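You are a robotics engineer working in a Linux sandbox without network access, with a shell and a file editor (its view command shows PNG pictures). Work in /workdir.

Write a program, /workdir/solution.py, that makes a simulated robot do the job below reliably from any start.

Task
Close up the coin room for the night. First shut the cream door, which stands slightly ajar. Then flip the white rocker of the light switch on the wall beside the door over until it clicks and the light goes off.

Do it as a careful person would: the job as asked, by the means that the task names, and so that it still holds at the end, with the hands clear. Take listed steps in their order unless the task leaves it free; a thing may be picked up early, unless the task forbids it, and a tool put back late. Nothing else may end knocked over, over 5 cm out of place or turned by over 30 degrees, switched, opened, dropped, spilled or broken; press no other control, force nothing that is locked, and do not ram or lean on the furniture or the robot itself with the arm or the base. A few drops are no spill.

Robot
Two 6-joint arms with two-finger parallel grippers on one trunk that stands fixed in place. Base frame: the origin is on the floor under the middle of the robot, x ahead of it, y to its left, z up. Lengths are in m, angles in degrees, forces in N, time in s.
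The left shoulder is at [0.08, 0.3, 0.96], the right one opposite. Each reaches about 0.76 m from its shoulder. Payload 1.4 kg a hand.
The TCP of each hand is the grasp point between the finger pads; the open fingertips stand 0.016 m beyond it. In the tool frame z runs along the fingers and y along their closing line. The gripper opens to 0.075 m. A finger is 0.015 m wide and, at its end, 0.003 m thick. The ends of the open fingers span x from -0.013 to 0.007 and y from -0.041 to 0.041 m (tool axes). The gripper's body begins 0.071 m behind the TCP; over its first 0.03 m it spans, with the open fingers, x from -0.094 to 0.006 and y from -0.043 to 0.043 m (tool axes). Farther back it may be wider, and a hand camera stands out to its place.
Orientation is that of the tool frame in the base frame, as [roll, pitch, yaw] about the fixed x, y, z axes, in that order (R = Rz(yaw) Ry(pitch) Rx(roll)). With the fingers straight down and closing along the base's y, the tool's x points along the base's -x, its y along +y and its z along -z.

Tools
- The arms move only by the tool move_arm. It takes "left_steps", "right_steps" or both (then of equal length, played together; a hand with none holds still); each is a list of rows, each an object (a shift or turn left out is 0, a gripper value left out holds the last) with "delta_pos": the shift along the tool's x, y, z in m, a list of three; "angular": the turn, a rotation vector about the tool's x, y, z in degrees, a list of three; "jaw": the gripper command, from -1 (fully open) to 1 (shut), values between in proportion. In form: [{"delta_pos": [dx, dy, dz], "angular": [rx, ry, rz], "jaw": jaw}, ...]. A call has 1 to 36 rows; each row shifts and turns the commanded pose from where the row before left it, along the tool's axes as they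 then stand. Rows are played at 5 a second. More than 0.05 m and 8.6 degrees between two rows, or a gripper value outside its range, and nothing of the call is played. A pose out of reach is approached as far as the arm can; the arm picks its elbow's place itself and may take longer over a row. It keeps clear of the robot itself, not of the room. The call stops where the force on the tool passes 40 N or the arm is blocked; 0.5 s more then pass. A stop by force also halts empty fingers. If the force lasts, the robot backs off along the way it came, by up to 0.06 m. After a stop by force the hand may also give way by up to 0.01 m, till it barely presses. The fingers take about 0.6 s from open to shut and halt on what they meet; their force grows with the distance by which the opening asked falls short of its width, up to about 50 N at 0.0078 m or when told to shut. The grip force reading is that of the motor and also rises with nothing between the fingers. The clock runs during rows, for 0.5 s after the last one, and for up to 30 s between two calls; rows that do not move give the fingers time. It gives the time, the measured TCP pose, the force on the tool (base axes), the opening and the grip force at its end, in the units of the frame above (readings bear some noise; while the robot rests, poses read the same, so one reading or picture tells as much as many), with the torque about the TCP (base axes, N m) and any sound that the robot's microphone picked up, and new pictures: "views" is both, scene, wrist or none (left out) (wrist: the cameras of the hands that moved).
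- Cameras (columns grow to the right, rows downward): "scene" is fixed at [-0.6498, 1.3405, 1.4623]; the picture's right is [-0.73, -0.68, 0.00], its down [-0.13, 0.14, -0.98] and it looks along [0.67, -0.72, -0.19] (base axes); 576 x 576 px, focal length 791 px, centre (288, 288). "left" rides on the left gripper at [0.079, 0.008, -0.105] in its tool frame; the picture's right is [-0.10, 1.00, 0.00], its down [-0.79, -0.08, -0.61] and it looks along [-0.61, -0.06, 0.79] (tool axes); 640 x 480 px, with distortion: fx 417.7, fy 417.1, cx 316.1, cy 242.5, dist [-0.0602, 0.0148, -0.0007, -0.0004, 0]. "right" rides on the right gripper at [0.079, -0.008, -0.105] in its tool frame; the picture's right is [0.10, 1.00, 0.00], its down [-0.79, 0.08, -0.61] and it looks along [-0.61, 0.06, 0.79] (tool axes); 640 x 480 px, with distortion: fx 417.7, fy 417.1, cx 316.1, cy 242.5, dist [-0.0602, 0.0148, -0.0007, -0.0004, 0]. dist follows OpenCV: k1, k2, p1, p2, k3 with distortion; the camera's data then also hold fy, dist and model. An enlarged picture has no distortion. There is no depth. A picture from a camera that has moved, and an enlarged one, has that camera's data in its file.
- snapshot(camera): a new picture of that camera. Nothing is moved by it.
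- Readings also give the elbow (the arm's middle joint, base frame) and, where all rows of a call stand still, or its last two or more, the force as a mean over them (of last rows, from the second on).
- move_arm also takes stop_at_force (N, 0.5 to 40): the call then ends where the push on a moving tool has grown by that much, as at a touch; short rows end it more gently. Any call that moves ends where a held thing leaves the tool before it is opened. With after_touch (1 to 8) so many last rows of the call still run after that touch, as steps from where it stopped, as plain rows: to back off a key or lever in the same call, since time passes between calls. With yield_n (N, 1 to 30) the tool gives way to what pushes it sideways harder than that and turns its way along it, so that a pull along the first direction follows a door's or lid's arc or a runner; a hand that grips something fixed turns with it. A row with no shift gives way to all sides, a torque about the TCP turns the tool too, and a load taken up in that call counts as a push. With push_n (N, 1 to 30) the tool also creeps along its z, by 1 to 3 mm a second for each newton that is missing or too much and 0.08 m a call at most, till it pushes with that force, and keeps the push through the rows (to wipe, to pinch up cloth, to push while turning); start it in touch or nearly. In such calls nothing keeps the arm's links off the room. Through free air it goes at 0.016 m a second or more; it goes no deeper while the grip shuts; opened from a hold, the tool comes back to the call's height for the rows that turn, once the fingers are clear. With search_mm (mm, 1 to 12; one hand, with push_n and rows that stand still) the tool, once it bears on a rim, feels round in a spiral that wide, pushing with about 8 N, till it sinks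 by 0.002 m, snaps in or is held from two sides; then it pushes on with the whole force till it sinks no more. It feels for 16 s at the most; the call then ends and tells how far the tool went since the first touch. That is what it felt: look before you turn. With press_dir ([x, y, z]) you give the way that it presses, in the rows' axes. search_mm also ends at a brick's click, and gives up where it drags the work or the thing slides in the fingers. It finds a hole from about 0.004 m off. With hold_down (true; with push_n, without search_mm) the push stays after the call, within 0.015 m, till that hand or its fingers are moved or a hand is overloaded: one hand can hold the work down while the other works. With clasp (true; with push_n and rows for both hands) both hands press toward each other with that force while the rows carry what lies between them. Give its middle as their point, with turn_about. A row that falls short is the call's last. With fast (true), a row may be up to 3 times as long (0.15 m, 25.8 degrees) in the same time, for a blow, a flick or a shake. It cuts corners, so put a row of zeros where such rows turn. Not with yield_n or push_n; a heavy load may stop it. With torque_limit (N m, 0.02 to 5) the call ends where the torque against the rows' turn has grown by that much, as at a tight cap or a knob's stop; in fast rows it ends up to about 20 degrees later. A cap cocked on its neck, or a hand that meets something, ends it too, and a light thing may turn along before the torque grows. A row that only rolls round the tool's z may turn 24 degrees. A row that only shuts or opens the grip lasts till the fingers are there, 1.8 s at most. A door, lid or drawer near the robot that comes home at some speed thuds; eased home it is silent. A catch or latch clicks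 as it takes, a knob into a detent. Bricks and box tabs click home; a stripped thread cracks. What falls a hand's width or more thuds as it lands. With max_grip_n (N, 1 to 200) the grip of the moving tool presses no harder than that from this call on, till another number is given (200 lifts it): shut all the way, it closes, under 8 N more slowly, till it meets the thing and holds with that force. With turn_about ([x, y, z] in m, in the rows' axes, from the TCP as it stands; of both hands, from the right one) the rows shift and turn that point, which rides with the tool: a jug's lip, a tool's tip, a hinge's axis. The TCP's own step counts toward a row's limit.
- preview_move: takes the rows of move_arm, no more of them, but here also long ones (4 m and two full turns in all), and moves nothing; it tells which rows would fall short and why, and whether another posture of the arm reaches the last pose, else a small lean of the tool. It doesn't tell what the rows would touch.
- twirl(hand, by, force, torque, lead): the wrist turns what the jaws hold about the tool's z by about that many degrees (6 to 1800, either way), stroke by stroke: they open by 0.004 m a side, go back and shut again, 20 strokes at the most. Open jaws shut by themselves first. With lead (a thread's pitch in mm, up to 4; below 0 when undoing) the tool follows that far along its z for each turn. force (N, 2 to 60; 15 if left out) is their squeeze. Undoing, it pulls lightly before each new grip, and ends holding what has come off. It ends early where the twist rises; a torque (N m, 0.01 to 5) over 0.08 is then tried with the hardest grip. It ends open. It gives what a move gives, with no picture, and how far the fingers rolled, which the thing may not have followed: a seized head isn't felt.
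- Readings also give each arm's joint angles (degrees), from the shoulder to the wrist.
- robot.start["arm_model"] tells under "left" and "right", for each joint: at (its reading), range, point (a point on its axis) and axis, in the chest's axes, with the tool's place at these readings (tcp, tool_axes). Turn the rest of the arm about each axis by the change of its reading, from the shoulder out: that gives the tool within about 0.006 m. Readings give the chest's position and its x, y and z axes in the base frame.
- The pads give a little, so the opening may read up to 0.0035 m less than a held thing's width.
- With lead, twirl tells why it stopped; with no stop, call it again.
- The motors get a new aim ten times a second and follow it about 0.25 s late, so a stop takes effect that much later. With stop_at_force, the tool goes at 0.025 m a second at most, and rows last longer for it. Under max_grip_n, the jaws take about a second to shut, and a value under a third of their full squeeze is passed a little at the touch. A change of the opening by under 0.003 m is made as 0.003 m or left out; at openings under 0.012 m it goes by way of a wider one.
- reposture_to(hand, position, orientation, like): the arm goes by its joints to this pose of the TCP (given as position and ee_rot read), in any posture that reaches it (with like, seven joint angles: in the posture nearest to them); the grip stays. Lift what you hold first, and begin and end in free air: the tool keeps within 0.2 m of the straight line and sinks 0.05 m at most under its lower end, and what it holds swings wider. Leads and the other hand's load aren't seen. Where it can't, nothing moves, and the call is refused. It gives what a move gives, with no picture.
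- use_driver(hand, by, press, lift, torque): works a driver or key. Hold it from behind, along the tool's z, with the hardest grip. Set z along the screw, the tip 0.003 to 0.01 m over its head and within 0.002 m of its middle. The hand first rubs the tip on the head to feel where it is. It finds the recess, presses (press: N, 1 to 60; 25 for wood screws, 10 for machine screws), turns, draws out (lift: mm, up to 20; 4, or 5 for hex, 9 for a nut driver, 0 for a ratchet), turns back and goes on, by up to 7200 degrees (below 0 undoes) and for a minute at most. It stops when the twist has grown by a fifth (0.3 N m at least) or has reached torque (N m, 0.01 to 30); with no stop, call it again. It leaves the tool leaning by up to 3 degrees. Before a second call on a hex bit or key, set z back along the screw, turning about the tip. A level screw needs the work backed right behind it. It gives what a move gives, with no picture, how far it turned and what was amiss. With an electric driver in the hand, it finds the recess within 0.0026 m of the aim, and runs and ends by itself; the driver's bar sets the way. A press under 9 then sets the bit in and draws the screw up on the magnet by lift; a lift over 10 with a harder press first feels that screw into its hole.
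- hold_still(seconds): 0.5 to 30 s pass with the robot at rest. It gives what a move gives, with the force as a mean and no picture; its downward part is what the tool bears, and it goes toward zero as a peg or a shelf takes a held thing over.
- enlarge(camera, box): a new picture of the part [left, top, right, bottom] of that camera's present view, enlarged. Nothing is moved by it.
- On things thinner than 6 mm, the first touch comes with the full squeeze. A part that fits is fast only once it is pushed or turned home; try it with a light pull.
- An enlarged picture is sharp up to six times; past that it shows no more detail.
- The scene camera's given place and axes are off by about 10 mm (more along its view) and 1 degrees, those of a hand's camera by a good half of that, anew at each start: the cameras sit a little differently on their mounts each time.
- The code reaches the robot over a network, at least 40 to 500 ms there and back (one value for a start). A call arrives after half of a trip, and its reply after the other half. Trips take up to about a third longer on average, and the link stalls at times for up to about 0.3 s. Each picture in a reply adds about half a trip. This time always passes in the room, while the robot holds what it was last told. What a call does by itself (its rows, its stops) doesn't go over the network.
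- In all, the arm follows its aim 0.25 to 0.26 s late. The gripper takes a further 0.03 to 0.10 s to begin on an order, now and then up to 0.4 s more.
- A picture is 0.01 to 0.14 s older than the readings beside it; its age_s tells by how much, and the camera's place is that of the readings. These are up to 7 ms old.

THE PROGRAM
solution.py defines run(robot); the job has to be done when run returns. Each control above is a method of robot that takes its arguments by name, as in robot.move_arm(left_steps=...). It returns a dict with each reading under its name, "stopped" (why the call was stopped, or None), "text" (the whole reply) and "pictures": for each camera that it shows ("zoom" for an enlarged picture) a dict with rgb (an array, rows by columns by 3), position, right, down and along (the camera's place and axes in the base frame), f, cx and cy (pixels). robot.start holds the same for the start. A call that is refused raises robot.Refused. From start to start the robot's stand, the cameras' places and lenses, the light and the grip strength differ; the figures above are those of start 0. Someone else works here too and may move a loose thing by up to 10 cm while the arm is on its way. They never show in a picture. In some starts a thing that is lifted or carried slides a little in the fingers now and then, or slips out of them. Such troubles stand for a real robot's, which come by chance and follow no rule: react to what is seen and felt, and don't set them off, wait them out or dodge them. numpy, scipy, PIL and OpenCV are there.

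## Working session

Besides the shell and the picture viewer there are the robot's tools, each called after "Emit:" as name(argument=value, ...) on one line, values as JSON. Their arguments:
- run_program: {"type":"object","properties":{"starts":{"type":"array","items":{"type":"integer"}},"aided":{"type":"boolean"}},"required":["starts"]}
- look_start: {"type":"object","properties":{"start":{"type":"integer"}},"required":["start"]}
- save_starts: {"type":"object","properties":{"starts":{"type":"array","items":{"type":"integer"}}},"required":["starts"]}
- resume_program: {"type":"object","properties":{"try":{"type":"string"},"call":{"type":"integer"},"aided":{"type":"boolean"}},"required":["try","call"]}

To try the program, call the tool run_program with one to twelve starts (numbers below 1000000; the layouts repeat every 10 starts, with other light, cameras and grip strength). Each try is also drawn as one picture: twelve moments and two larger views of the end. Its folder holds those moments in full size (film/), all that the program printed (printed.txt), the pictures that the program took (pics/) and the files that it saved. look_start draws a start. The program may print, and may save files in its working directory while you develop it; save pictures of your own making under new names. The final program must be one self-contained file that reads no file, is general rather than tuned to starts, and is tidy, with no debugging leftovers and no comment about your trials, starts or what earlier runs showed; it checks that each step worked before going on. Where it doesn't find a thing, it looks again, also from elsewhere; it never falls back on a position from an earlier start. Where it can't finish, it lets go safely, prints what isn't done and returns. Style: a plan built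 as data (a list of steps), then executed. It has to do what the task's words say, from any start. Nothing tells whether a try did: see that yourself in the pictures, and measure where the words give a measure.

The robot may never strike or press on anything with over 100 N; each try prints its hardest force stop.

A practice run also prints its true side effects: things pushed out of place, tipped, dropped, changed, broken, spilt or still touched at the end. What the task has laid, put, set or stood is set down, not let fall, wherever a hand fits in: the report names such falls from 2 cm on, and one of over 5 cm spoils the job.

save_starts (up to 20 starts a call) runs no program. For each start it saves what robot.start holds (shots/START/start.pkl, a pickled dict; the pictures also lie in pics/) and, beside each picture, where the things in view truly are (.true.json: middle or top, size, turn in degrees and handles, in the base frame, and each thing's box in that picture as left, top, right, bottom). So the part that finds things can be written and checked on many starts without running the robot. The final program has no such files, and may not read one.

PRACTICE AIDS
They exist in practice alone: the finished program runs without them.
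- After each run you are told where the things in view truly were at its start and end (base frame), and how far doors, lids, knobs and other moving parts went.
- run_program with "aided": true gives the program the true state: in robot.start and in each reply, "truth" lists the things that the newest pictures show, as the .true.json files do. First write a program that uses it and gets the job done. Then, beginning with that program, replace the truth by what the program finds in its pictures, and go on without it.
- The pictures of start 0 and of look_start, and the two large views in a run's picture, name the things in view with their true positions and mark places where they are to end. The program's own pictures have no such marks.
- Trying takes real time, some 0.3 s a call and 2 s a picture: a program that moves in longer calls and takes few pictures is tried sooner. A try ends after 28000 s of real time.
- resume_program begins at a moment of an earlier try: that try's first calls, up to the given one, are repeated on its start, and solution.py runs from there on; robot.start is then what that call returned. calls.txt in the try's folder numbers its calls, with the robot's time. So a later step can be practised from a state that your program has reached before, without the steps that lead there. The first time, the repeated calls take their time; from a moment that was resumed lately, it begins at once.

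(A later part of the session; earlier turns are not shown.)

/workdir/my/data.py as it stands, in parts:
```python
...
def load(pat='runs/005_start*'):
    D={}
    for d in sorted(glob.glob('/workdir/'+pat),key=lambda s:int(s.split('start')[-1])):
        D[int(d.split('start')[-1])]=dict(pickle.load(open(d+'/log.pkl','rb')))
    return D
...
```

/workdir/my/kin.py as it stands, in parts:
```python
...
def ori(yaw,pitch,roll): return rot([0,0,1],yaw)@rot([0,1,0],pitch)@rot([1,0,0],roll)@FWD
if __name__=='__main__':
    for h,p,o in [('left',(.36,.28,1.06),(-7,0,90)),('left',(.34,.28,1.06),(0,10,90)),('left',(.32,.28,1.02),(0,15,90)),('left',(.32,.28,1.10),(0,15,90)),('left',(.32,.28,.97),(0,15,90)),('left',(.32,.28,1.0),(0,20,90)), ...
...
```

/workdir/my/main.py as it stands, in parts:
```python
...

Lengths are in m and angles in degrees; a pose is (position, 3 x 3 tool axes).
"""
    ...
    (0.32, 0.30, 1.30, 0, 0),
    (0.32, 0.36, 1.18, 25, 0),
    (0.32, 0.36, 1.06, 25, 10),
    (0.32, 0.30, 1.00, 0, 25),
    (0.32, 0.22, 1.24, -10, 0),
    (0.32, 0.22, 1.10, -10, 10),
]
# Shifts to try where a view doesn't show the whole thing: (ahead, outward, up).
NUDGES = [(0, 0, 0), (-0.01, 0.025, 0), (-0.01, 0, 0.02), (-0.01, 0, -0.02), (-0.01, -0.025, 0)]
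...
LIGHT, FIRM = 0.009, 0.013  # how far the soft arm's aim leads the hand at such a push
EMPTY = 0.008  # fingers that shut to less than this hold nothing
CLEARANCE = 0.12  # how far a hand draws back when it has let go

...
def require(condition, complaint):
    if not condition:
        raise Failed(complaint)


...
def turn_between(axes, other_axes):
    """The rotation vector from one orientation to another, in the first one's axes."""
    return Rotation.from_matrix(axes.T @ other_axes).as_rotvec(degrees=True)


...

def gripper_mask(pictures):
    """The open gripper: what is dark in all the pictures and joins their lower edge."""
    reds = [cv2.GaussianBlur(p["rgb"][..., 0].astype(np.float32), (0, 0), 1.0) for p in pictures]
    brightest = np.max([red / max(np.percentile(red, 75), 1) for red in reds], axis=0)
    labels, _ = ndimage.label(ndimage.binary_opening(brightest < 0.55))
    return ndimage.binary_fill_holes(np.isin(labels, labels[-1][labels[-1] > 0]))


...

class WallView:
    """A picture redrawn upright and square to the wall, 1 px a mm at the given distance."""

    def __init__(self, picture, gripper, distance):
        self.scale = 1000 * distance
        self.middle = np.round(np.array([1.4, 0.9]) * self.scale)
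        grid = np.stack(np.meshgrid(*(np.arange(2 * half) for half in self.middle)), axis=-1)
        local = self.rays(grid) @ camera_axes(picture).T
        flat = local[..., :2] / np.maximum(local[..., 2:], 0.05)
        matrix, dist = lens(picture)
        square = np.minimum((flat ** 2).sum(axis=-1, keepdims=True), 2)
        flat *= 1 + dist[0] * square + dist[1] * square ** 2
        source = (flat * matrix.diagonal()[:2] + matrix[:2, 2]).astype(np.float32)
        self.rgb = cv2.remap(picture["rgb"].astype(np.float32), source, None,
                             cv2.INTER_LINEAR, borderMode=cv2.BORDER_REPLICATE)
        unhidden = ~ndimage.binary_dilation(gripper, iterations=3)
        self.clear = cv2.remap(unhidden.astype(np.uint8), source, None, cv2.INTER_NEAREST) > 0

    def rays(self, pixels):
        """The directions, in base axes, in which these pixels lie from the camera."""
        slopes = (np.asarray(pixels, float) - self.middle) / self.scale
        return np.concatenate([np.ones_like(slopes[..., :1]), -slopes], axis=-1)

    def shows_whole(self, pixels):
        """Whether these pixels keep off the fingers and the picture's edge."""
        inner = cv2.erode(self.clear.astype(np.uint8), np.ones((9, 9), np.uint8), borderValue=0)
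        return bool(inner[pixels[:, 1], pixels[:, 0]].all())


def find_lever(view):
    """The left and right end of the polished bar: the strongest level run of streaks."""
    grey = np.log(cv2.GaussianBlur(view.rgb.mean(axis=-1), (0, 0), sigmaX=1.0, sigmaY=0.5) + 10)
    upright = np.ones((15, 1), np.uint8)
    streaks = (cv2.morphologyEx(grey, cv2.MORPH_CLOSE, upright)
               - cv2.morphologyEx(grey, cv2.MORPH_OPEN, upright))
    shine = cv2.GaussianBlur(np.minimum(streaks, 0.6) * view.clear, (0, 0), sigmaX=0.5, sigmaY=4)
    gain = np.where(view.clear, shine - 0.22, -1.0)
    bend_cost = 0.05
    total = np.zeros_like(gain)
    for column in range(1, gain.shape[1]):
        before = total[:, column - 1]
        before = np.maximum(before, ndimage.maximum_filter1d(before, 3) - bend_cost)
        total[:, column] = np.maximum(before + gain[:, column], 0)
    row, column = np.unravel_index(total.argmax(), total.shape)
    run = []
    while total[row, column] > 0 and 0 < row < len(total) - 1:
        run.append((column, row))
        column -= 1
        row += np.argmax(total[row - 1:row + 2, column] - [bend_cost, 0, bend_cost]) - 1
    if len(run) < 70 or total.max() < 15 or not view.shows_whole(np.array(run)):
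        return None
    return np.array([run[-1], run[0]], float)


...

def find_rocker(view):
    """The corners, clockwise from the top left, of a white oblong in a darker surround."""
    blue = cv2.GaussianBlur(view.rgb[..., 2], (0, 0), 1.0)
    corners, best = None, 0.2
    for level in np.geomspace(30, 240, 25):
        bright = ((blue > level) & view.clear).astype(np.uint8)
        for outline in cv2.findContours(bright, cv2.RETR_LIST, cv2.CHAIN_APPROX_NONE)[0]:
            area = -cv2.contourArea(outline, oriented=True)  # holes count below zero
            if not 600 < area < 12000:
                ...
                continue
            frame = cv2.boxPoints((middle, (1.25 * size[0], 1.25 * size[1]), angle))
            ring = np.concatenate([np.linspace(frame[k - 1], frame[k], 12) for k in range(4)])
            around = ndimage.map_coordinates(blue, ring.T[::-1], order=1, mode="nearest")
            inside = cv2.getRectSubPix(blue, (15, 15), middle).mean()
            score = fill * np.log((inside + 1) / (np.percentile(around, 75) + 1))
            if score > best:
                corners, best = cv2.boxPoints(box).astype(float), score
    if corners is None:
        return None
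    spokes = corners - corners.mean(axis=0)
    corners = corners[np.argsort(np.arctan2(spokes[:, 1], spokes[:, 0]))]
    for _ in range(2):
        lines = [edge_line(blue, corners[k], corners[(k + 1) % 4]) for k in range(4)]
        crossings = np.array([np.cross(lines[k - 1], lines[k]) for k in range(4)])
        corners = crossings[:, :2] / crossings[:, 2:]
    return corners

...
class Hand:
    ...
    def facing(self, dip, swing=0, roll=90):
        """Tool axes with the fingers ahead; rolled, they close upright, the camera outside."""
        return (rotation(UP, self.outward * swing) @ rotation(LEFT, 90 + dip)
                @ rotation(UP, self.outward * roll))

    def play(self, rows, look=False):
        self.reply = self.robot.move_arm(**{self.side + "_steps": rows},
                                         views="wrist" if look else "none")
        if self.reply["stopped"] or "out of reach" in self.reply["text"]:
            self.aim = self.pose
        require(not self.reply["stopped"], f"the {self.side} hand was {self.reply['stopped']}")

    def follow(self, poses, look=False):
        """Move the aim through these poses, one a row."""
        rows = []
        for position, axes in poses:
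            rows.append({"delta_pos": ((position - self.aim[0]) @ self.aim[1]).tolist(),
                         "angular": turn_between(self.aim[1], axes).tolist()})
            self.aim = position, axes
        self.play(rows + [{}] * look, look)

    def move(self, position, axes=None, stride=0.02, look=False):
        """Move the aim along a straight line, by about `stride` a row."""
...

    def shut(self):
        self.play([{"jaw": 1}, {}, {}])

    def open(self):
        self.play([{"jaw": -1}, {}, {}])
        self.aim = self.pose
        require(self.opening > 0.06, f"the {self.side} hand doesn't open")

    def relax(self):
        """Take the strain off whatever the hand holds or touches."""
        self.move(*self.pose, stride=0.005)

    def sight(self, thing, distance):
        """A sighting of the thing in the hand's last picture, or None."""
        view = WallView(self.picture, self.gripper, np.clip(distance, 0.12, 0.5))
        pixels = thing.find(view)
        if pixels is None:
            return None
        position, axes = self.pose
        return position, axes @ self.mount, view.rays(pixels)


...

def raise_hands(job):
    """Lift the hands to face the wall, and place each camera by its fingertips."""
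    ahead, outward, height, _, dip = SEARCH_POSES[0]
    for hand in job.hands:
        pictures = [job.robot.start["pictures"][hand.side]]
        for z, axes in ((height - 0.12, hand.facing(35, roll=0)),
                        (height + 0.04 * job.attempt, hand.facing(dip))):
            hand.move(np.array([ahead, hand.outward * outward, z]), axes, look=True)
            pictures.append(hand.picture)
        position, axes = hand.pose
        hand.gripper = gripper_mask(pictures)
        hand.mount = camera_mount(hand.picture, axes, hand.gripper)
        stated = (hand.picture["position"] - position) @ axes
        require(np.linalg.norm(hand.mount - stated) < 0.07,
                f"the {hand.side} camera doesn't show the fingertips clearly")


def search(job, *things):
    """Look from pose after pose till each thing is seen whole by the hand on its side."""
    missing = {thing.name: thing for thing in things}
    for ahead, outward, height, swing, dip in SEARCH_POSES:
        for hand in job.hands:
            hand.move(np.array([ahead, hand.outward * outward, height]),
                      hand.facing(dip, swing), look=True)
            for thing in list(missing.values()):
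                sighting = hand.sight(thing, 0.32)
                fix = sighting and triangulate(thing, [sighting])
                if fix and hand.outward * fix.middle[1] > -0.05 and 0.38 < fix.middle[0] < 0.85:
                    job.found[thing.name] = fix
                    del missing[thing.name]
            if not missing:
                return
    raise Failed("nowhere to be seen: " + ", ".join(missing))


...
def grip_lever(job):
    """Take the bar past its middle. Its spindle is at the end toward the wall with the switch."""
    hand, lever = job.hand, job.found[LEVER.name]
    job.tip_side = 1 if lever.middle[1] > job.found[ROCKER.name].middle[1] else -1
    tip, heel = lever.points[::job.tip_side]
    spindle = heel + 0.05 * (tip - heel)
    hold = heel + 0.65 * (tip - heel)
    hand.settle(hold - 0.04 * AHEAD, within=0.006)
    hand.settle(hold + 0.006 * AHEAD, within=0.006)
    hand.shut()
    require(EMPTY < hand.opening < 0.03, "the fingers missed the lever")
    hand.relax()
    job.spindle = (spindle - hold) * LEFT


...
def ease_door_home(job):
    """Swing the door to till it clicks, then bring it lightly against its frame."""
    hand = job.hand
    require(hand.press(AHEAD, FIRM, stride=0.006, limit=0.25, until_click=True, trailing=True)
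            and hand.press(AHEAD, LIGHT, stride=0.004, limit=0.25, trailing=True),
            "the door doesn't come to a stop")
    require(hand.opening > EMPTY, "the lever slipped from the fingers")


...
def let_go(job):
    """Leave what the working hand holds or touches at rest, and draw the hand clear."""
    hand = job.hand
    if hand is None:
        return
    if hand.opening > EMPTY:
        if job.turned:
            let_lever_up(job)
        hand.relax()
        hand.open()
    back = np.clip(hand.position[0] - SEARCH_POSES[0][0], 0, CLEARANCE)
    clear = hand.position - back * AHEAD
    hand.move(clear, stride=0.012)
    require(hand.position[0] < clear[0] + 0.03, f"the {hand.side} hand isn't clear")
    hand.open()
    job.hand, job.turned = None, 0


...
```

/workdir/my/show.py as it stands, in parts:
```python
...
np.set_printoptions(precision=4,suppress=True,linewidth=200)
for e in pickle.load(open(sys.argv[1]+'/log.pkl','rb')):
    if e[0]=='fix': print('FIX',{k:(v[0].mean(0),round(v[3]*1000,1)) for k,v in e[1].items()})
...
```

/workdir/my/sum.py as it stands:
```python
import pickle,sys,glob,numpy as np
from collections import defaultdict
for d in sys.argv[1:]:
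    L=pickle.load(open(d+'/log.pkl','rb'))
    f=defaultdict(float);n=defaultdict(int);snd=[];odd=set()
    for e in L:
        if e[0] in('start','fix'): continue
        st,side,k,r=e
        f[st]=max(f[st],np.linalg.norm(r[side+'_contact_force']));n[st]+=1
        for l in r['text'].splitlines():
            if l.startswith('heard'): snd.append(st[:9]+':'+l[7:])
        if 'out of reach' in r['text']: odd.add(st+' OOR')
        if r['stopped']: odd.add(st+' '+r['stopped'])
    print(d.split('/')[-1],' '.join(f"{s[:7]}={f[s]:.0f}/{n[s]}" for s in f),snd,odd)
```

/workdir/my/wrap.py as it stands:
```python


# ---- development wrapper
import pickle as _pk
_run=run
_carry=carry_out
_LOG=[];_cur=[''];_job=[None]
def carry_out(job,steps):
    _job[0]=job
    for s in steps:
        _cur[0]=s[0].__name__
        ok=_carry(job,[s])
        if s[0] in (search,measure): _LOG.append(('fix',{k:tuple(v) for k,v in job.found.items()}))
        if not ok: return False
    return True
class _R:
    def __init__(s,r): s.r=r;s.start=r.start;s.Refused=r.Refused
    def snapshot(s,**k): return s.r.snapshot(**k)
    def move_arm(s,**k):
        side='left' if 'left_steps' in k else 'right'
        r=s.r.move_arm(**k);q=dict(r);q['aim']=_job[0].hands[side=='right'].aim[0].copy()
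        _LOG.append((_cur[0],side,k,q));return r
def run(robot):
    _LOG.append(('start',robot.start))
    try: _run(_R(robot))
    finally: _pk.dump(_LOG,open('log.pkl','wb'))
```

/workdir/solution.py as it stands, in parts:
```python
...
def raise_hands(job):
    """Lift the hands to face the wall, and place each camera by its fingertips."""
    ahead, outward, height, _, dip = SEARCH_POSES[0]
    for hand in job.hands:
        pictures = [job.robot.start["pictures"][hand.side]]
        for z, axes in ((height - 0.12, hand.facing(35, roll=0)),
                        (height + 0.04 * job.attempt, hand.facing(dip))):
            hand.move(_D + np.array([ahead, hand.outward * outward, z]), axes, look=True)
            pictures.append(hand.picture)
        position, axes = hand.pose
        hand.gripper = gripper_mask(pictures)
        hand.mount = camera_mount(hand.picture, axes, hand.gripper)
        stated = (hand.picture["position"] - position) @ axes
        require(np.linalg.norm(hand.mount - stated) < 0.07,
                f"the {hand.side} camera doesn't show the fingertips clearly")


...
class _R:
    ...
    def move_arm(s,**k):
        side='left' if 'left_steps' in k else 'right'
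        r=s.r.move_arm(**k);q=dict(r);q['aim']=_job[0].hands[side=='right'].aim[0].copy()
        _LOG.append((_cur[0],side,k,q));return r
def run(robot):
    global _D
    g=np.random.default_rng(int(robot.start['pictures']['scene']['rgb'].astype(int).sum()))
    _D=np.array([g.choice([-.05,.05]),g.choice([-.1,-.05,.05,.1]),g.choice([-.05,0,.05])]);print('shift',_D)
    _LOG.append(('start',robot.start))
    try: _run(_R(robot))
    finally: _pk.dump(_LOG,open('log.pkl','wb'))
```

View /workdir/my/v.png

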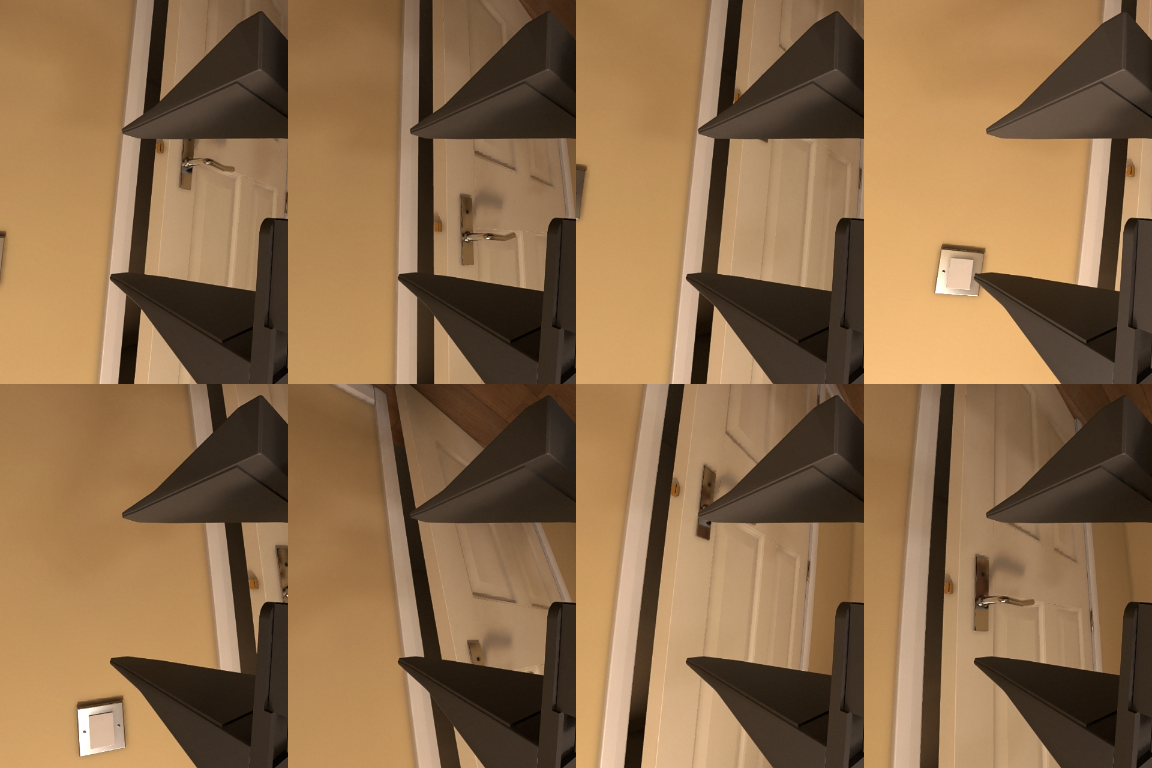

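```bash
cd /workdir && cat > my/t4.py <<'EOF'
import pickle,glob,sys,numpy as np,cv2
sys.path.insert(0,'/workdir/my')
src=open('/workdir/my/main.py').read().replace("    if corners is None:\n","    global LAST;LAST=best\n    if corners is None:\n").replace("    if len(run) < 70 or","    global LAST;LAST=total.max()\n    if len(run) < 70 or")
M={};exec(src,M)
from multiprocessing import Pool
def one(d):
    L=pickle.load(open(d+'/log.pkl','rb'));st=L[0][1]
    G={h:M['gripper_mask']([st['pictures'][h]]+[e[3]['pictures'][h] for e in L if e[0]=='raise_hands' and e[1]==h]) for h in('left','right')}
    out=[];tiles=[]
    rock=[t for t in st['truth'] if 'rocker' in str(t)][0]
    for e in L:
        if e[0] in('search','measure') and e[1]=='right':
            p=e[3]['pictures']['right']
            dist=0.32 if e[0]=='search' else np.clip(rock['middle'][0]-p['position'][0],.12,.5)
            v=M['WallView'](p,G['right'],dist);c=M['find_rocker'](v)
            out.append(f"{e[0][0]}{M['LAST']:.2f}" if c is not None else e[0][0]+'-')
            if c is not None and (e[0]=='measure' or not tiles): tiles.append(cv2.getRectSubPix(v.rgb.astype(np.uint8),(110,110),tuple(c.mean(0))))
        if e[0]=='measure' and e[1]=='left':
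            p=e[3]['pictures']['left']
            v=M['WallView'](p,G['left'],np.clip(rock['middle'][0]-.12-p['position'][0],.12,.5));c=M['find_lever'](v)
            out.append(f"L{M['LAST']:.0f}"+('-' if c is None else ''))
    tiles=(tiles+[np.zeros((110,110,3),np.uint8)]*5)[:5]
    return d,out[:18],np.hstack(tiles)
if __name__=='__main__':
    ds=sum([sorted(glob.glob(a)) for a in sys.argv[1:]],[])
    R=Pool(8).map(one,ds)
    for d,o,_ in R: print(d[5:],*o)
    T=[r[2] for r in R]; T+=[T[0]*0]*(-len(T)%3)
    cv2.imwrite('my/v.png',np.vstack([np.hstack(T[i:i+3]) for i in range(0,len(T),3)])[...,::-1])
EOF
nproc; python3 my/t4.py 'runs/007_*' 'runs/008_start1[3-9]' 'runs/010_*'
```

```text
2multiprocessing.pool.RemoteTraceback: 
"""
Traceback (most recent call last):
  File "/workdir/my/t4.py", line 20, in one
    v=M['WallView'](p,G['left'],np.clip(rock['middle'][0]-.12-p['position'][0],.12,.5));c=M['find_lever'](v)
                                        ~~~~^^^^^^^^^^
KeyError: 'middle'
"""

The above exception was the direct cause of the following exception:

Traceback (most recent call last):
  File "/workdir/my/t4.py", line 26, in <module>
    R=Pool(8).map(one,ds)
KeyError: 'middle'
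```

View /workdir/my/v.png

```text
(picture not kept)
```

```bash
cd /workdir && python3 -c "
import pickle;print(pickle.load(open('runs/010_start25/log.pkl','rb'))[0][1]['truth'][1])"; sed -i "s/rock\['middle'\]/[v for k,v in rock.items() if isinstance(v,list) and len(v)==3][0]/g; s/Pool(8)/Pool(2)/" my/t4.py && python3 my/t4.py 'runs/007_*' 'runs/008_start1[3-9]' 'runs/010_*'
```

```text
{'name': 'light switch rocker', 'centre': [0.636, -0.25, 1.243], 'handles': [[0.636, -0.25, 1.223]], 'moves': 'turns', 'axis': [0.0, -1.0, 0.0], 'pivot': [0.637, -0.25, 1.243], 'now': 7.0, 'shut_open': [-7.0, 7.0]}
007_start0 s0.97 L35 L35 L35 L36 s1.00 m1.05 m1.04 m1.01 m0.93
007_start1 s0.84 L36 L33 L37 L38 s0.83 m0.98 m1.03 m1.02 m0.96
007_start10 s1.02 L33 L32 L35 L37 s1.00 m1.02 m1.02 m1.04 m0.96
007_start11 s0.89 L38 L37 L39 L39 s0.86 m0.96 m1.01 m0.98 m0.92
007_start12 s0.77 L33 L33 L35 L34 s0.76 m1.02 m1.01 m1.03 m0.91
007_start2 s0.77 L32 L31 L31 L30 s0.76 m1.00 m1.00 m1.02 m0.96
007_start3 s1.09 L36 L35 L38 L37 s1.09 m1.08 m1.08 m1.08 m1.00
007_start5 s0.77 L34 L33 L34 L35 s0.77 m1.02 m0.99 m1.02 m0.94
007_start6 s0.97 L34 L33 L35 L35 s0.98 m1.07 m0.97 m1.05 m0.97
007_start7 s0.92 L36 L34 L35 L35 s0.89 m1.07 m1.07 m1.09 m0.98
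007_start8 s0.74 L32 L31 L33 L33 s0.75 m1.03 m1.06 m1.04 m0.94
007_start9 s1.00 L34 L32 L36 L37 s1.03 m1.00 m1.03 m1.03 m0.91
008_start13 s1.01 L32 L29 L33 L32 s0.99 m1.01 m1.01 m1.03 m0.94
008_start14 s0.84 L33 L29 L34 L34 s0.84 m0.95 m0.96 m1.00 m0.93
008_start15 s0.83 L34 L34 L36 L37 s0.83 m1.05 m1.09 m1.07 m0.99
008_start16 s0.99 L34 L33 L35 L35 s0.99 m1.11 m1.02 m1.03 m0.97
008_start17 s0.83 L33 L30 L32 L32 s0.87 m1.04 m1.04 m1.07 m0.98
010_start20 s- s0.98 L35 L33 L35 L36 s- s0.99 m1.00 m1.04 m1.05 m0.94
010_start21 s1.08 L37 L35 L38 L39 s- s- s1.06 m1.02 m1.03 m1.05 m0.95
010_start22 s- s- s- s- s0.24 L32 L31 L32 L32 s- s- s0.98 m0.93 m0.98 m0.95 m0.87
010_start23 s- s0.97 s1.08 L28- L35 L31 L34 L36 s- s0.96 m0.97 m0.98 m0.99 m0.93
010_start24 s- s- s- s- s- s- s- s- s- s- s- s- s- s- s- s- s- s-
010_start25 s- s- s- s- s0.38 s- s- s- s- s- s- s- s0.37 s- s- s- s- s-
010_start26 s1.06 L33 L33 L34 L34 s1.05 m1.05 m1.01 m1.08 m0.96
010_start27 s- s- s- s- s0.38 s- s- s- s- s- s- s- s0.38 s- s- s- s- s-
010_start28 s0.94 L35 L34 L35 L34 s0.97 m1.07 m1.11 m1.10 m0.99
010_start29 s1.06 s0.86 s1.11 L24- L34 L31 L34 L36 s1.07 m1.00 m1.07 m1.04 m0.98
010_start30 s0.72 L36 L35 L37 L37 s0.72 m0.96 m0.97 m0.98 m0.86
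010_start31 s- s- s1.06 L38 L38 L39 L41 s- s- s1.11 m0.91 m0.96 m0.96 m0.86
```

View /workdir/my/v.png

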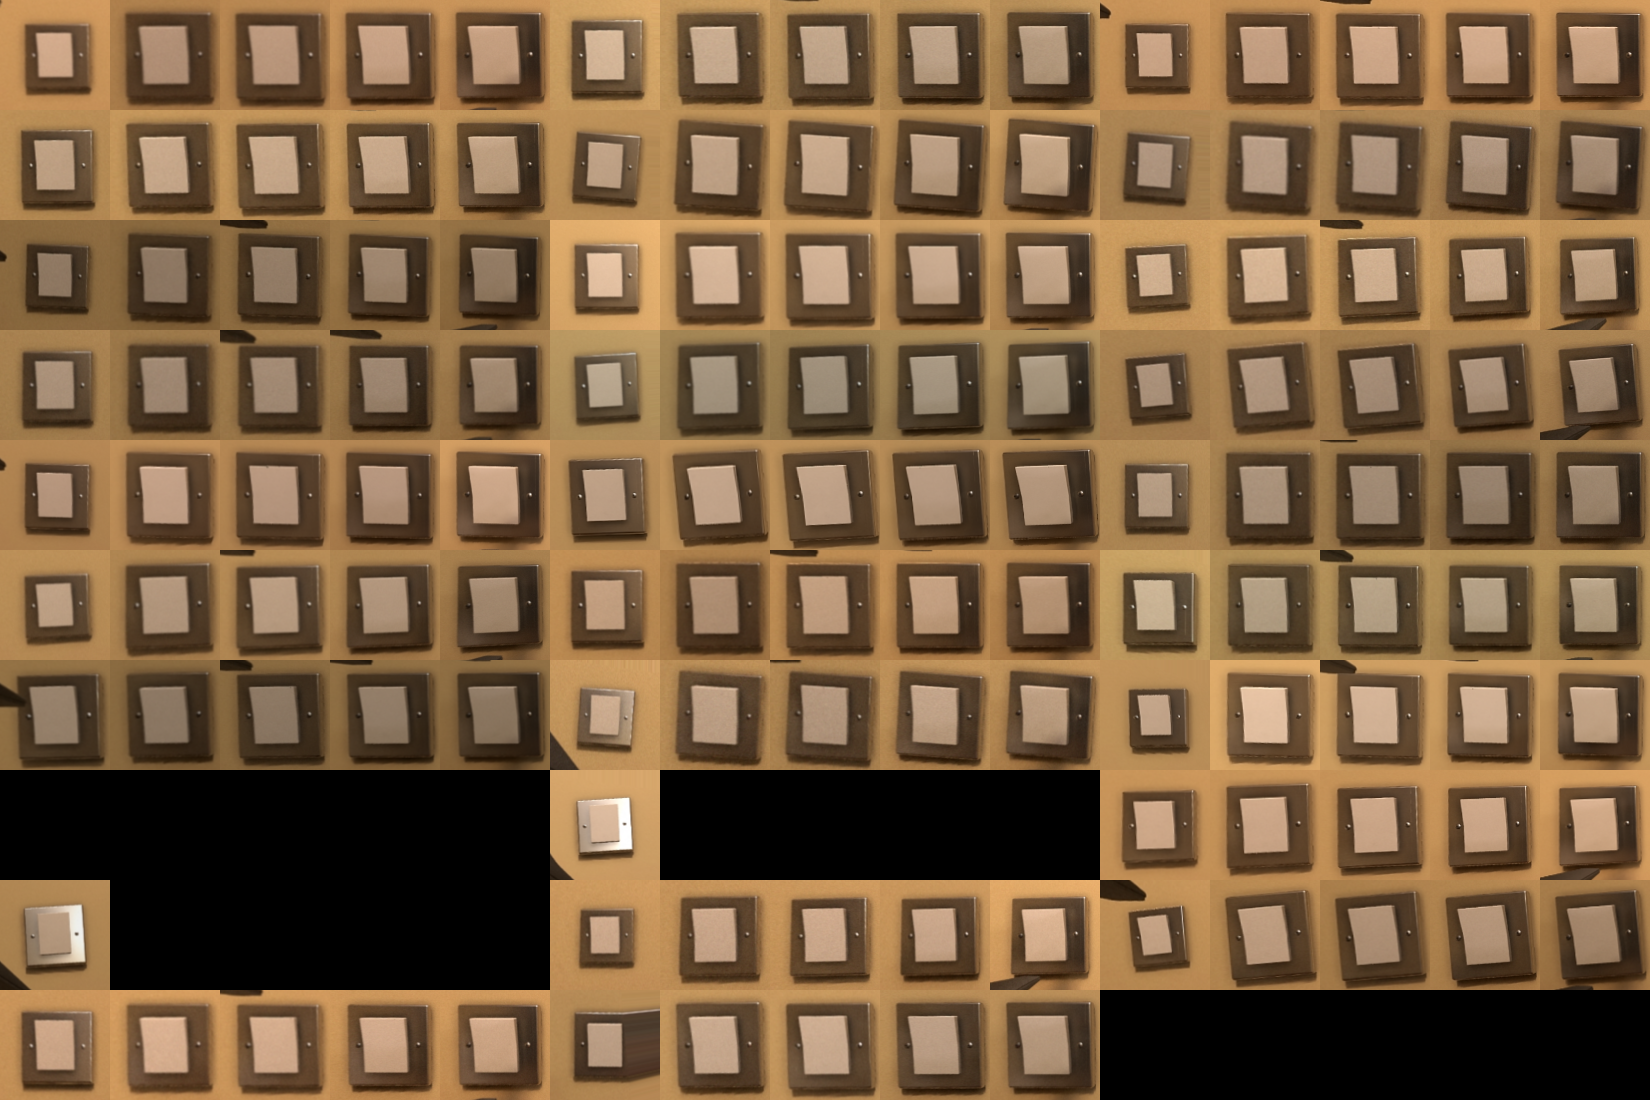

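```bash
cd /workdir && python3 - <<'EOF'
s=open('my/main.py').read()
def rep(a,b):
    global s
    assert s.count(a)==1,(a,s.count(a))
    s=s.replace(a,b)
rep('''    (0.32, 0.36, 1.18, 25, 0),
    (0.32, 0.36, 1.06, 25, 10),
    (0.32, 0.30, 1.00, 0, 25),
    (0.32, 0.22, 1.24, -10, 0),
    (0.32, 0.22, 1.10, -10, 10),
]
''','''    (0.32, 0.38, 1.30, 25, 0),
    (0.32, 0.38, 1.18, 25, 0),
    (0.32, 0.38, 1.06, 25, 10),
    (0.32, 0.30, 1.00, 0, 25),
    (0.32, 0.22, 1.10, -10, 10),
    (0.32, 0.22, 1.24, -10, 0),
]
SEARCH_RISE = 0.04  # how much higher they look from at each later attempt
''')
rep("(height + 0.04 * job.attempt, hand.facing(dip))","(height + SEARCH_RISE * job.attempt, hand.facing(dip))")
rep('''            hand.move(np.array([ahead, hand.outward * outward, height]),
                      hand.facing(dip, swing), look=True)
''','''            place = np.array([ahead, hand.outward * outward, height + SEARCH_RISE * job.attempt])
            hand.move(place, hand.facing(dip, swing), look=True)
''')
open('my/main.py','w').write(s)

s=s.replace("np.array([ahead, hand.outward * outward, z])","_D + np.array([ahead, hand.outward * outward, z])")
s=s.replace("place = np.array([ahead,","place = _D + np.array([ahead,")
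assert s.count("_D +")==2
# in the unshifted case, be blind for two whole searches, to run through every pose
s=s.replace("                fix = sighting and triangulate","                if not _D.any() and job.attempt<2: sighting=None\n                fix = sighting and triangulate")
w=open('/workdir/my/wrap.py').read()
w=w.replace("    _LOG.append(('start',robot.start))","""    global _D
    k=int(robot.start['pictures']['scene']['rgb'].astype(int).sum())
    y=[t for t in robot.start['truth'] if 'rocker' in t['name']][0]['centre'][1]
    _D=np.array([-.05,.1,-.05*(k%2)]) if y<-.22 else np.zeros(3);print('shift',_D)
    _LOG.append(('start',robot.start))""")
open('/workdir/solution.py','w').write(s+w)
EOF
python3 -c "import solution"
```

```text
(no output)
```

Emit:
run_program(starts=[24,25,27,26], aided=true)

```text
start 24: the program ran to its end; ended at 146 s after 77 calls; force stops 0; side effects: none; picture: runs/011_start24/film.png
truly, at the start (base frame, m): door middle [0.574, 0.45, 0.999], turned to 7.0 degrees (shut 0.0, open 100.0); light switch rocker middle [0.586, -0.25, 1.243], turned to 7.0 degrees (shut -7.0, open 7.0); door lever middle [0.539, 0.164, 1.021], turned to -0.0 degrees (shut 0.0, open 40.0)
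truly, at the end (base frame, m): door middle [0.621, 0.45, 0.999], turned to 0.1 degrees (shut 0.0, open 100.0); light switch rocker middle [0.586, -0.25, 1.243], turned to -6.9 degrees (shut -7.0, open 7.0)
truly, parts that move: door turns from 0 (shut) to 100 (open) degrees: 7 at the start, -0 to 7 on the way, 0.1 at the end; light switch rocker turns from -7 (shut) to 7 (open) degrees: 7 at the start, -6.9 to 7 on the way, -6.9 at the end; door lever turns from 0 (shut) to 40 (open) degrees: -0 at the start, -0 to 37 on the way, -0 at the end
shift [-0.05  0.1  -0.05]
Done: raise the hands
Done: shut the door
Done: let go of the lever
Done: switch the light off
Done: draw the hand clear

start 25: the program ran to its end; ended at 148 s after 77 calls; force stops 0; side effects: none; picture: runs/011_start25/film.png
truly, at the start (base frame, m): door middle [0.624, 0.45, 0.999], turned to 7.0 degrees (shut 0.0, open 100.0); light switch rocker middle [0.636, -0.25, 1.243], turned to 7.0 degrees (shut -7.0, open 7.0); door lever middle [0.589, 0.164, 1.021], turned to -0.0 degrees (shut 0.0, open 40.0)
truly, at the end (base frame, m): door middle [0.671, 0.45, 0.999], turned to 0.1 degrees (shut 0.0, open 100.0); light switch rocker middle [0.636, -0.25, 1.243], turned to -6.9 degrees (shut -7.0, open 7.0)
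truly, parts that move: door turns from 0 (shut) to 100 (open) degrees: 7 at the start, -0 to 7 on the way, 0.1 at the end; light switch rocker turns from -7 (shut) to 7 (open) degrees: 7 at the start, -6.9 to 7 on the way, -6.9 at the end; door lever turns from 0 (shut) to 40 (open) degrees: -0 at the start, -0 to 37.5 on the way, -0 at the end
shift [-0.05  0.1  -0.  ]
Done: raise the hands
Done: shut the door
Done: let go of the lever
Done: switch the light off
Done: draw the hand clear

start 27: the program ran to its end; ended at 128 s after 75 calls; force stops 0; side effects: none; picture: runs/011_start27/film.png
truly, at the start (base frame, m): door middle [0.574, 0.45, 0.999], turned to 7.0 degrees (shut 0.0, open 100.0); light switch rocker middle [0.586, -0.25, 1.243], turned to 7.0 degrees (shut -7.0, open 7.0); door lever middle [0.539, 0.164, 1.021], turned to -0.0 degrees (shut 0.0, open 40.0)
truly, at the end (base frame, m): door middle [0.621, 0.45, 0.999], turned to 0.1 degrees (shut 0.0, open 100.0); light switch rocker middle [0.586, -0.25, 1.243], turned to -6.9 degrees (shut -7.0, open 7.0)
truly, parts that move: door turns from 0 (shut) to 100 (open) degrees: 7 at the start, -0 to 7 on the way, 0.1 at the end; light switch rocker turns from -7 (shut) to 7 (open) degrees: 7 at the start, -6.9 to 7 on the way, -6.9 at the end; door lever turns from 0 (shut) to 40 (open) degrees: -0 at the start, -0 to 37.4 on the way, -0 at the end
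shift [-0.05  0.1  -0.05]
Done: raise the hands
Done: shut the door
Done: let go of the lever
Done: switch the light off
Done: draw the hand clear

start 26: the program ran to its end; ended at 287 s after 139 calls; force stops 0; side effects: none; picture: runs/011_start26/film.png
truly, at the start (base frame, m): door middle [0.624, 0.5, 0.999], turned to 7.0 degrees (shut 0.0, open 100.0); light switch rocker middle [0.636, -0.2, 1.243], turned to 7.0 degrees (shut -7.0, open 7.0); door lever middle [0.589, 0.214, 1.021], turned to -0.0 degrees (shut 0.0, open 40.0)
truly, at the end (base frame, m): door middle [0.671, 0.5, 0.999], turned to 0.1 degrees (shut 0.0, open 100.0); light switch rocker middle [0.636, -0.2, 1.243], turned to -6.9 degrees (shut -7.0, open 7.0); door lever middle [0.67, 0.211, 1.021], turned to -0.0 degrees (shut 0.0, open 40.0)
truly, parts that move: door turns from 0 (shut) to 100 (open) degrees: 7 at the start, -0 to 7 on the way, 0.1 at the end; light switch rocker turns from -7 (shut) to 7 (open) degrees: 7 at the start, -6.9 to 7 on the way, -6.9 at the end; door lever turns from 0 (shut) to 40 (open) degrees: -0 at the start, -0 to 40 on the way, -0 at the end
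shift [0. 0. 0.]
Done: raise the hands
search: nowhere to be seen: door lever, light switch
search: nowhere to be seen: door lever, light switch
Done: shut the door
Done: let go of the lever
search: nowhere to be seen: light switch
search: nowhere to be seen: light switch
Done: switch the light off
Done: draw the hand clear
```

```bash
cd /workdir && python3 my/sum.py runs/011_start*; python3 - <<'EOF'
s=open('my/main.py').read()
def rep(a,b):
    global s
    assert s.count(a)==1,(a,s.count(a))
    s=s.replace(a,b)
rep('''    def play(self, rows, look=False):
        self.reply = self.robot.move_arm(**{self.side + "_steps": rows},
                                         views="wrist" if look else "none")
        if self.reply["stopped"] or "out of reach" in self.reply["text"]:
            self.aim = self.pose
        require(not self.reply["stopped"], f"the {self.side} hand was {self.reply['stopped']}")

    def follow(self, poses, look=False):
        """Move the aim through these poses, one a row."""
        rows = []
        for position, axes in poses:
            rows.append({"delta_pos": ((position - self.aim[0]) @ self.aim[1]).tolist(),
                         "angular": turn_between(self.aim[1], axes).tolist()})
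            self.aim = position, axes
        self.play(rows + [{}] * look, look)
''','''    def play(self, rows, aim, look=False):
        """Play rows that lead to `aim`. An arm that falls short goes on from where it is."""
        self.reply = self.robot.move_arm(**{self.side + "_steps": rows},
                                         views="wrist" if look else "none")
        stopped = self.reply["stopped"]
        self.aim = self.pose if stopped or "out of reach" in self.reply["text"] else aim
        require(not stopped, f"the {self.side} hand stopped ({stopped})")

    def follow(self, poses, look=False):
        """Move the aim through these poses, one a row."""
        rows = [{"delta_pos": ((position - last) @ last_axes).tolist(),
                 "angular": turn_between(last_axes, axes).tolist()}
                for (last, last_axes), (position, axes) in zip([self.aim] + poses, poses)]
        self.play(rows + [{}] * look, poses[-1], look)
''')
rep('''    def shut(self):
        self.play([{"jaw": 1}, {}, {}])

    def open(self):
        self.play([{"jaw": -1}, {}, {}])
        self.aim = self.pose
        require(self.opening > 0.06, f"the {self.side} hand doesn't open")

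    def relax(self):
        """Take the strain off whatever the hand holds or touches."""
        self.move(*self.pose, stride=0.005)
''','''    def relax(self):
        """Take the strain off whatever the hand holds or touches."""
        self.move(*self.pose, stride=0.005)

    def shut(self):
        self.play([{"jaw": 1}, {}, {}], self.aim)

    def open(self):
        if self.opening < WIDE:
            self.relax()
            self.play([{"jaw": -1}, {}, {}], self.aim)
        require(self.opening >= WIDE, f"the {self.side} hand doesn't open")
''')
rep('''EMPTY = 0.008  # fingers that shut to less than this hold nothing
''','''EMPTY, WIDE = 0.008, 0.07  # the fingers hold nothing below the one and are open from the other
''')
rep('''        hand.relax()
        hand.open()
''','''        hand.open()
''')
rep('''    """Swing the door to till it clicks, then''','''    """Push the door till it clicks, then''')
open('my/main.py','w').write(s)
EOF
cp my/main.py solution.py; python3 -c "import solution"; awk 'length>100' solution.py; sed -n '1,45p;255,520p' solution.py
```

```text
011_start24 raise_h=3/4 search=4/16 measure=4/8 grip_le=4/4 turn_le=3/1 ease_do=17/16 let_lev=15/2 test_la=20/7 let_go=4/6 press_r=8/11 ['ease_door:click', 'let_lever:thud', 'press_roc:click'] set()
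011_start25 raise_h=3/4 search=4/16 measure=5/8 grip_le=6/4 turn_le=5/1 ease_do=19/16 let_lev=15/2 test_la=22/7 let_go=8/6 press_r=11/11 ['ease_door:click', 'press_roc:click'] set()
011_start26 raise_h=4/4 search=7/77 measure=7/8 grip_le=5/4 turn_le=4/1 ease_do=24/17 let_lev=20/2 test_la=21/7 let_go=4/6 press_r=10/11 ['ease_door:click', 'press_roc:click'] set()
011_start27 raise_h=3/4 search=3/16 measure=7/8 grip_le=4/4 turn_le=3/1 ease_do=17/16 let_lev=14/2 test_la=19/7 let_go=5/6 press_r=8/9 ['ease_door:click', 'press_roc:click'] set()
"""Close up the room: shut the door by its lever, then switch the light off.

The robot faces the wall that holds the door and the switch. Both are found with
the hand cameras. Each camera is placed by the fingertips that it sees, and each
thing is measured over several views on the way to it, so that the errors of the
arm's readings drop out. The plan is the list PLAN at the end of the file.

Lengths are in m and angles in degrees; a pose is (position, 3 x 3 tool axes).
"""
from typing import Callable, NamedTuple

import cv2
import numpy as np
from scipy import ndimage
from scipy.optimize import least_squares
from scipy.spatial.transform import Rotation

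AHEAD, LEFT, UP = np.eye(3)
FINGERTIP = np.array([0.004, 0.039, 0.016])  # an open finger's visible end, tool axes

# Where the hands search from: (ahead, outward, height, turn outward, dip).
SEARCH_POSES = [
    (0.32, 0.30, 1.18, 0, 0),
    (0.32, 0.30, 1.06, 0, 10),
    (0.32, 0.30, 1.30, 0, 0),
    (0.32, 0.38, 1.30, 25, 0),
    (0.32, 0.38, 1.18, 25, 0),
    (0.32, 0.38, 1.06, 25, 10),
    (0.32, 0.30, 1.00, 0, 25),
    (0.32, 0.22, 1.10, -10, 10),
    (0.32, 0.22, 1.24, -10, 0),
]
SEARCH_RISE = 0.04  # how much higher they look from at each later attempt
# Shifts to try where a view doesn't show the whole thing: (ahead, outward, up).
NUDGES = [(0, 0, 0), (-0.01, 0.025, 0), (-0.01, 0, 0.02), (-0.01, 0, -0.02), (-0.01, -0.025, 0)]

LEVER_TURNS = (41, 46, 51)  # the hand's turn at the first and at later attempts
LIGHT, FIRM = 0.009, 0.013  # how far the soft arm's aim leads the hand at such a push
EMPTY, WIDE = 0.008, 0.07  # the fingers hold nothing below the one and are open from the other
CLEARANCE = 0.12  # how far a hand draws back when it has let go


class Failed(Exception):
    """A step did not have the effect that it should have."""

        drift = 0.001 * drift.reshape(-1, 3)
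        cameras = tcps + drift + skews.apply(mounts)
        true_rays = np.einsum("nij,nkj->nki", skews.as_matrix(), units)
        misses = np.cross(points - cameras[:, None], true_rays)
        points, camera = points - drift[-1], cameras[-1] - drift[-1]
        outline = camera + true_rays[-1] / true_rays[-1, :, :1] * (points[:, 0].mean() - camera[0])
        return misses, Fix(points, outline, skews.as_matrix()[-1],
                           np.linalg.norm(misses, axis=-1).max())

    fit = least_squares(lambda x: np.append(model(x)[0] / thing.blur, x[3:]), np.zeros(ends[-1]))
    return model(fit.x)[1]


# --- Moving -------------------------------------------------------------------------


class Hand:
    """One arm with its gripper and camera. `aim` is the pose that it was last told."""

    def __init__(self, robot, side):
        self.robot, self.side = robot, side
        self.outward = 1 if side == "left" else -1
        self.reply = robot.start
        self.aim = self.pose
        self.gripper = self.mount = None

    @property
    def position(self):
        return np.array(self.reply[self.side + "_position"], float)

    @property
    def pose(self):
        angles = self.reply[self.side + "_ee_rot"]
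        return self.position, Rotation.from_euler("xyz", angles, degrees=True).as_matrix()

    @property
    def opening(self):
        return self.reply[self.side + "_gripper_width"]

    @property
    def picture(self):
        return self.reply["pictures"][self.side]

    @property
    def heard_click(self):
        return any(line.startswith("heard") and "click" in line
                   for line in self.reply["text"].splitlines())

    def facing(self, dip, swing=0, roll=90):
        """Tool axes with the fingers ahead; rolled, they close upright, the camera outside."""
        return (rotation(UP, self.outward * swing) @ rotation(LEFT, 90 + dip)
                @ rotation(UP, self.outward * roll))

    def play(self, rows, aim, look=False):
        """Play rows that lead to `aim`. An arm that falls short goes on from where it is."""
        self.reply = self.robot.move_arm(**{self.side + "_steps": rows},
                                         views="wrist" if look else "none")
        stopped = self.reply["stopped"]
        self.aim = self.pose if stopped or "out of reach" in self.reply["text"] else aim
        require(not stopped, f"the {self.side} hand stopped ({stopped})")

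    def follow(self, poses, look=False):
        """Move the aim through these poses, one a row."""
        rows = [{"delta_pos": ((position - last) @ last_axes).tolist(),
                 "angular": turn_between(last_axes, axes).tolist()}
                for (last, last_axes), (position, axes) in zip([self.aim] + poses, poses)]
        self.play(rows + [{}] * look, poses[-1], look)

    def move(self, position, axes=None, stride=0.02, look=False):
        """Move the aim along a straight line, by about `stride` a row."""
        start, start_axes = self.aim
        turn = np.zeros(3) if axes is None else turn_between(start_axes, axes)
        count = max(np.linalg.norm(position - start) / stride, np.linalg.norm(turn) / 7)
        shares = np.linspace(0, 1, int(np.clip(np.ceil(count), 1, 35)) + 1)[1:]
        self.follow([(start + share * (position - start), start_axes @ rotation(turn, share))
                     for share in shares], look)

    def settle(self, position, within):
        """Bring the hand itself to a position, making up for its sag and friction."""
        for _ in range(4):
            self.move(self.aim[0] + position - self.position, stride=0.008)
            if np.linalg.norm(position - self.position) < within:
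                return
        require(np.linalg.norm(position - self.position) < 2 * within,
                f"the {self.side} hand doesn't get to where it should")

    def swing(self, centre, degrees, stride):
        """Turn the aim about the level axis that runs ahead through `centre`."""
        start, axes = self.aim
        angles = np.linspace(0, degrees, min(int(abs(degrees) / stride), 35) + 2)[1:]
        self.follow([(centre + turn @ (start - centre), turn @ axes)
                     for turn in (rotation(AHEAD, angle) for angle in angles)])

    def lead(self, direction):
        """How far the aim lies beyond the hand, which is a measure of its push."""
        return (self.aim[0] - self.position) @ direction

    def press(self, direction, push, stride, limit, until_click=False, trailing=False):
        """Creep on till something stands up to that push; false where it went `limit` freely.

        A trailing hand goes along sideways with what it holds.
        """
        start = last = self.position
        for _ in range(int(2 * (limit + 2 * push) / stride)):
            step = np.clip(push + 0.001 - self.lead(direction), 0, stride)
            sideways = (self.position - last) * LEFT * trailing
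            last = self.position
            self.move(self.aim[0] + step * direction + sideways, stride=0.004)
            if self.lead(direction) > push or (until_click and self.heard_click):
                return True
            if (self.position - start) @ direction > limit:
                break
        return False

    def relax(self):
        """Take the strain off whatever the hand holds or touches."""
        self.move(*self.pose, stride=0.005)

    def shut(self):
        self.play([{"jaw": 1}, {}, {}], self.aim)

    def open(self):
        if self.opening < WIDE:
            self.relax()
            self.play([{"jaw": -1}, {}, {}], self.aim)
        require(self.opening >= WIDE, f"the {self.side} hand doesn't open")

    def sight(self, thing, distance):
        """A sighting of the thing in the hand's last picture, or None."""
        view = WallView(self.picture, self.gripper, np.clip(distance, 0.12, 0.5))
        pixels = thing.find(view)
        if pixels is None:
            return None
        position, axes = self.pose
        return position, axes @ self.mount, view.rays(pixels)


# --- The steps ----------------------------------------------------------------------


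class Job:
    """What the steps share."""

    def __init__(self, robot):
        self.robot = robot
        self.hands = [Hand(robot, "left"), Hand(robot, "right")]
        self.attempt = 0
        self.found = {}  # the newest Fix of each thing, by name
        self.hand = None  # the hand that is near the door or the wall
        self.spindle = None  # from the hand to the lever's axis, as it was gripped
        self.tip_side = 0  # 1 where the lever points to the left, -1 to the right
        self.turned = 0  # how far the hand holds the lever turned about AHEAD


def raise_hands(job):
    """Lift the hands to face the wall, and place each camera by its fingertips."""
    ahead, outward, height, _, dip = SEARCH_POSES[0]
    for hand in job.hands:
        pictures = [job.robot.start["pictures"][hand.side]]
        for z, axes in ((height - 0.12, hand.facing(35, roll=0)),
                        (height + SEARCH_RISE * job.attempt, hand.facing(dip))):
            hand.move(np.array([ahead, hand.outward * outward, z]), axes, look=True)
            pictures.append(hand.picture)
        position, axes = hand.pose
        hand.gripper = gripper_mask(pictures)
        hand.mount = camera_mount(hand.picture, axes, hand.gripper)
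        stated = (hand.picture["position"] - position) @ axes
        require(np.linalg.norm(hand.mount - stated) < 0.07,
                f"the {hand.side} camera doesn't show the fingertips clearly")


def search(job, *things):
    """Look from pose after pose till each thing is seen whole by the hand on its side."""
    missing = {thing.name: thing for thing in things}
    for ahead, outward, height, swing, dip in SEARCH_POSES:
        for hand in job.hands:
            place = np.array([ahead, hand.outward * outward, height + SEARCH_RISE * job.attempt])
            hand.move(place, hand.facing(dip, swing), look=True)
            for thing in list(missing.values()):
                sighting = hand.sight(thing, 0.32)
                fix = sighting and triangulate(thing, [sighting])
                if fix and hand.outward * fix.middle[1] > -0.05 and 0.38 < fix.middle[0] < 0.85:
                    job.found[thing.name] = fix
                    del missing[thing.name]
            if not missing:
                return
    raise Failed("nowhere to be seen: " + ", ".join(missing))


def measure(job, thing):
    """Close in on a thing view by view, fixing its place anew from all the views so far."""
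    fix = job.found[thing.name]
    hand = job.hand = job.hands[0 if fix.middle[1] > 0 else 1]
    sightings = []
    for short, above in thing.views:
        for nudge in NUDGES:
            offset = np.array([-short, 0.45 * short, above]) + nudge
            hand.move(fix.middle + offset * [1, hand.outward, 1], hand.facing(thing.dip), look=True)
            sighting = hand.sight(thing, fix.middle[0] - hand.picture["position"][0])
            if sighting:
                break
        require(sighting, f"the {thing.name} is lost from sight")
        sightings.append(sighting)
        fix = triangulate(thing, sightings)
        require(fix.miss < 4 * thing.blur, f"the views of the {thing.name} disagree")
    job.found[thing.name] = fix


def grip_lever(job):
    """Take the bar past its middle. Its spindle is at the end toward the wall with the switch."""
    hand, lever = job.hand, job.found[LEVER.name]
    job.tip_side = 1 if lever.middle[1] > job.found[ROCKER.name].middle[1] else -1
    tip, heel = lever.points[::job.tip_side]
    spindle = heel + 0.05 * (tip - heel)
    hold = heel + 0.65 * (tip - heel)
    hand.settle(hold - 0.04 * AHEAD, within=0.006)
    hand.settle(hold + 0.006 * AHEAD, within=0.006)
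    hand.shut()
    require(EMPTY < hand.opening < 0.03, "the fingers missed the lever")
    hand.relax()
    job.spindle = (spindle - hold) * LEFT


def turn_lever_down(job):
    """Draw the latch, so that the door can close without force."""
    hand = job.hand
    before = hand.position
    job.turned = -job.tip_side * LEVER_TURNS[job.attempt]
    hand.swing(hand.aim[0] + job.spindle, job.turned, stride=3)
    require(hand.opening > EMPTY, "the lever slipped from the fingers")
    require(before[2] - hand.position[2] > 0.4 * np.linalg.norm(job.spindle),
            "the lever doesn't turn")


def ease_door_home(job):
    """Push the door till it clicks, then bring it lightly against its frame."""
    hand = job.hand
    require(hand.press(AHEAD, FIRM, stride=0.006, limit=0.25, until_click=True, trailing=True)
            and hand.press(AHEAD, LIGHT, stride=0.004, limit=0.25, trailing=True),
            "the door doesn't come to a stop")
    require(hand.opening > EMPTY, "the lever slipped from the fingers")


def let_lever_up(job):
    """Ease the lever back onto its stop, still bearing on the door, so that the latch takes."""
    hand = job.hand
    turned, job.turned = job.turned, 0
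    spindle = hand.aim[0] + rotation(AHEAD, turned) @ job.spindle
    hand.swing(spindle, -0.8 * turned, stride=2.5)
    hand.swing(spindle, -0.28 * turned, stride=0.4)
    require(hand.opening > EMPTY, "the lever slipped from the fingers")


def test_latch(job):
    """Pull lightly on the level lever: a latched door stays where it is."""
    hand = job.hand
    home = hand.position
    latched = hand.press(-AHEAD, LIGHT, stride=0.004, limit=0.012)
    hand.move(hand.aim[0] + (home - hand.aim[0]) * AHEAD, stride=0.004)
    require(latched, "the door isn't latched")


def press_rocker(job):
    """Press the raised half of the rocker till it clicks, and see that the room goes dark.

    Seen from aside, the raised end looks the wider one, as more of its flank shows.
```

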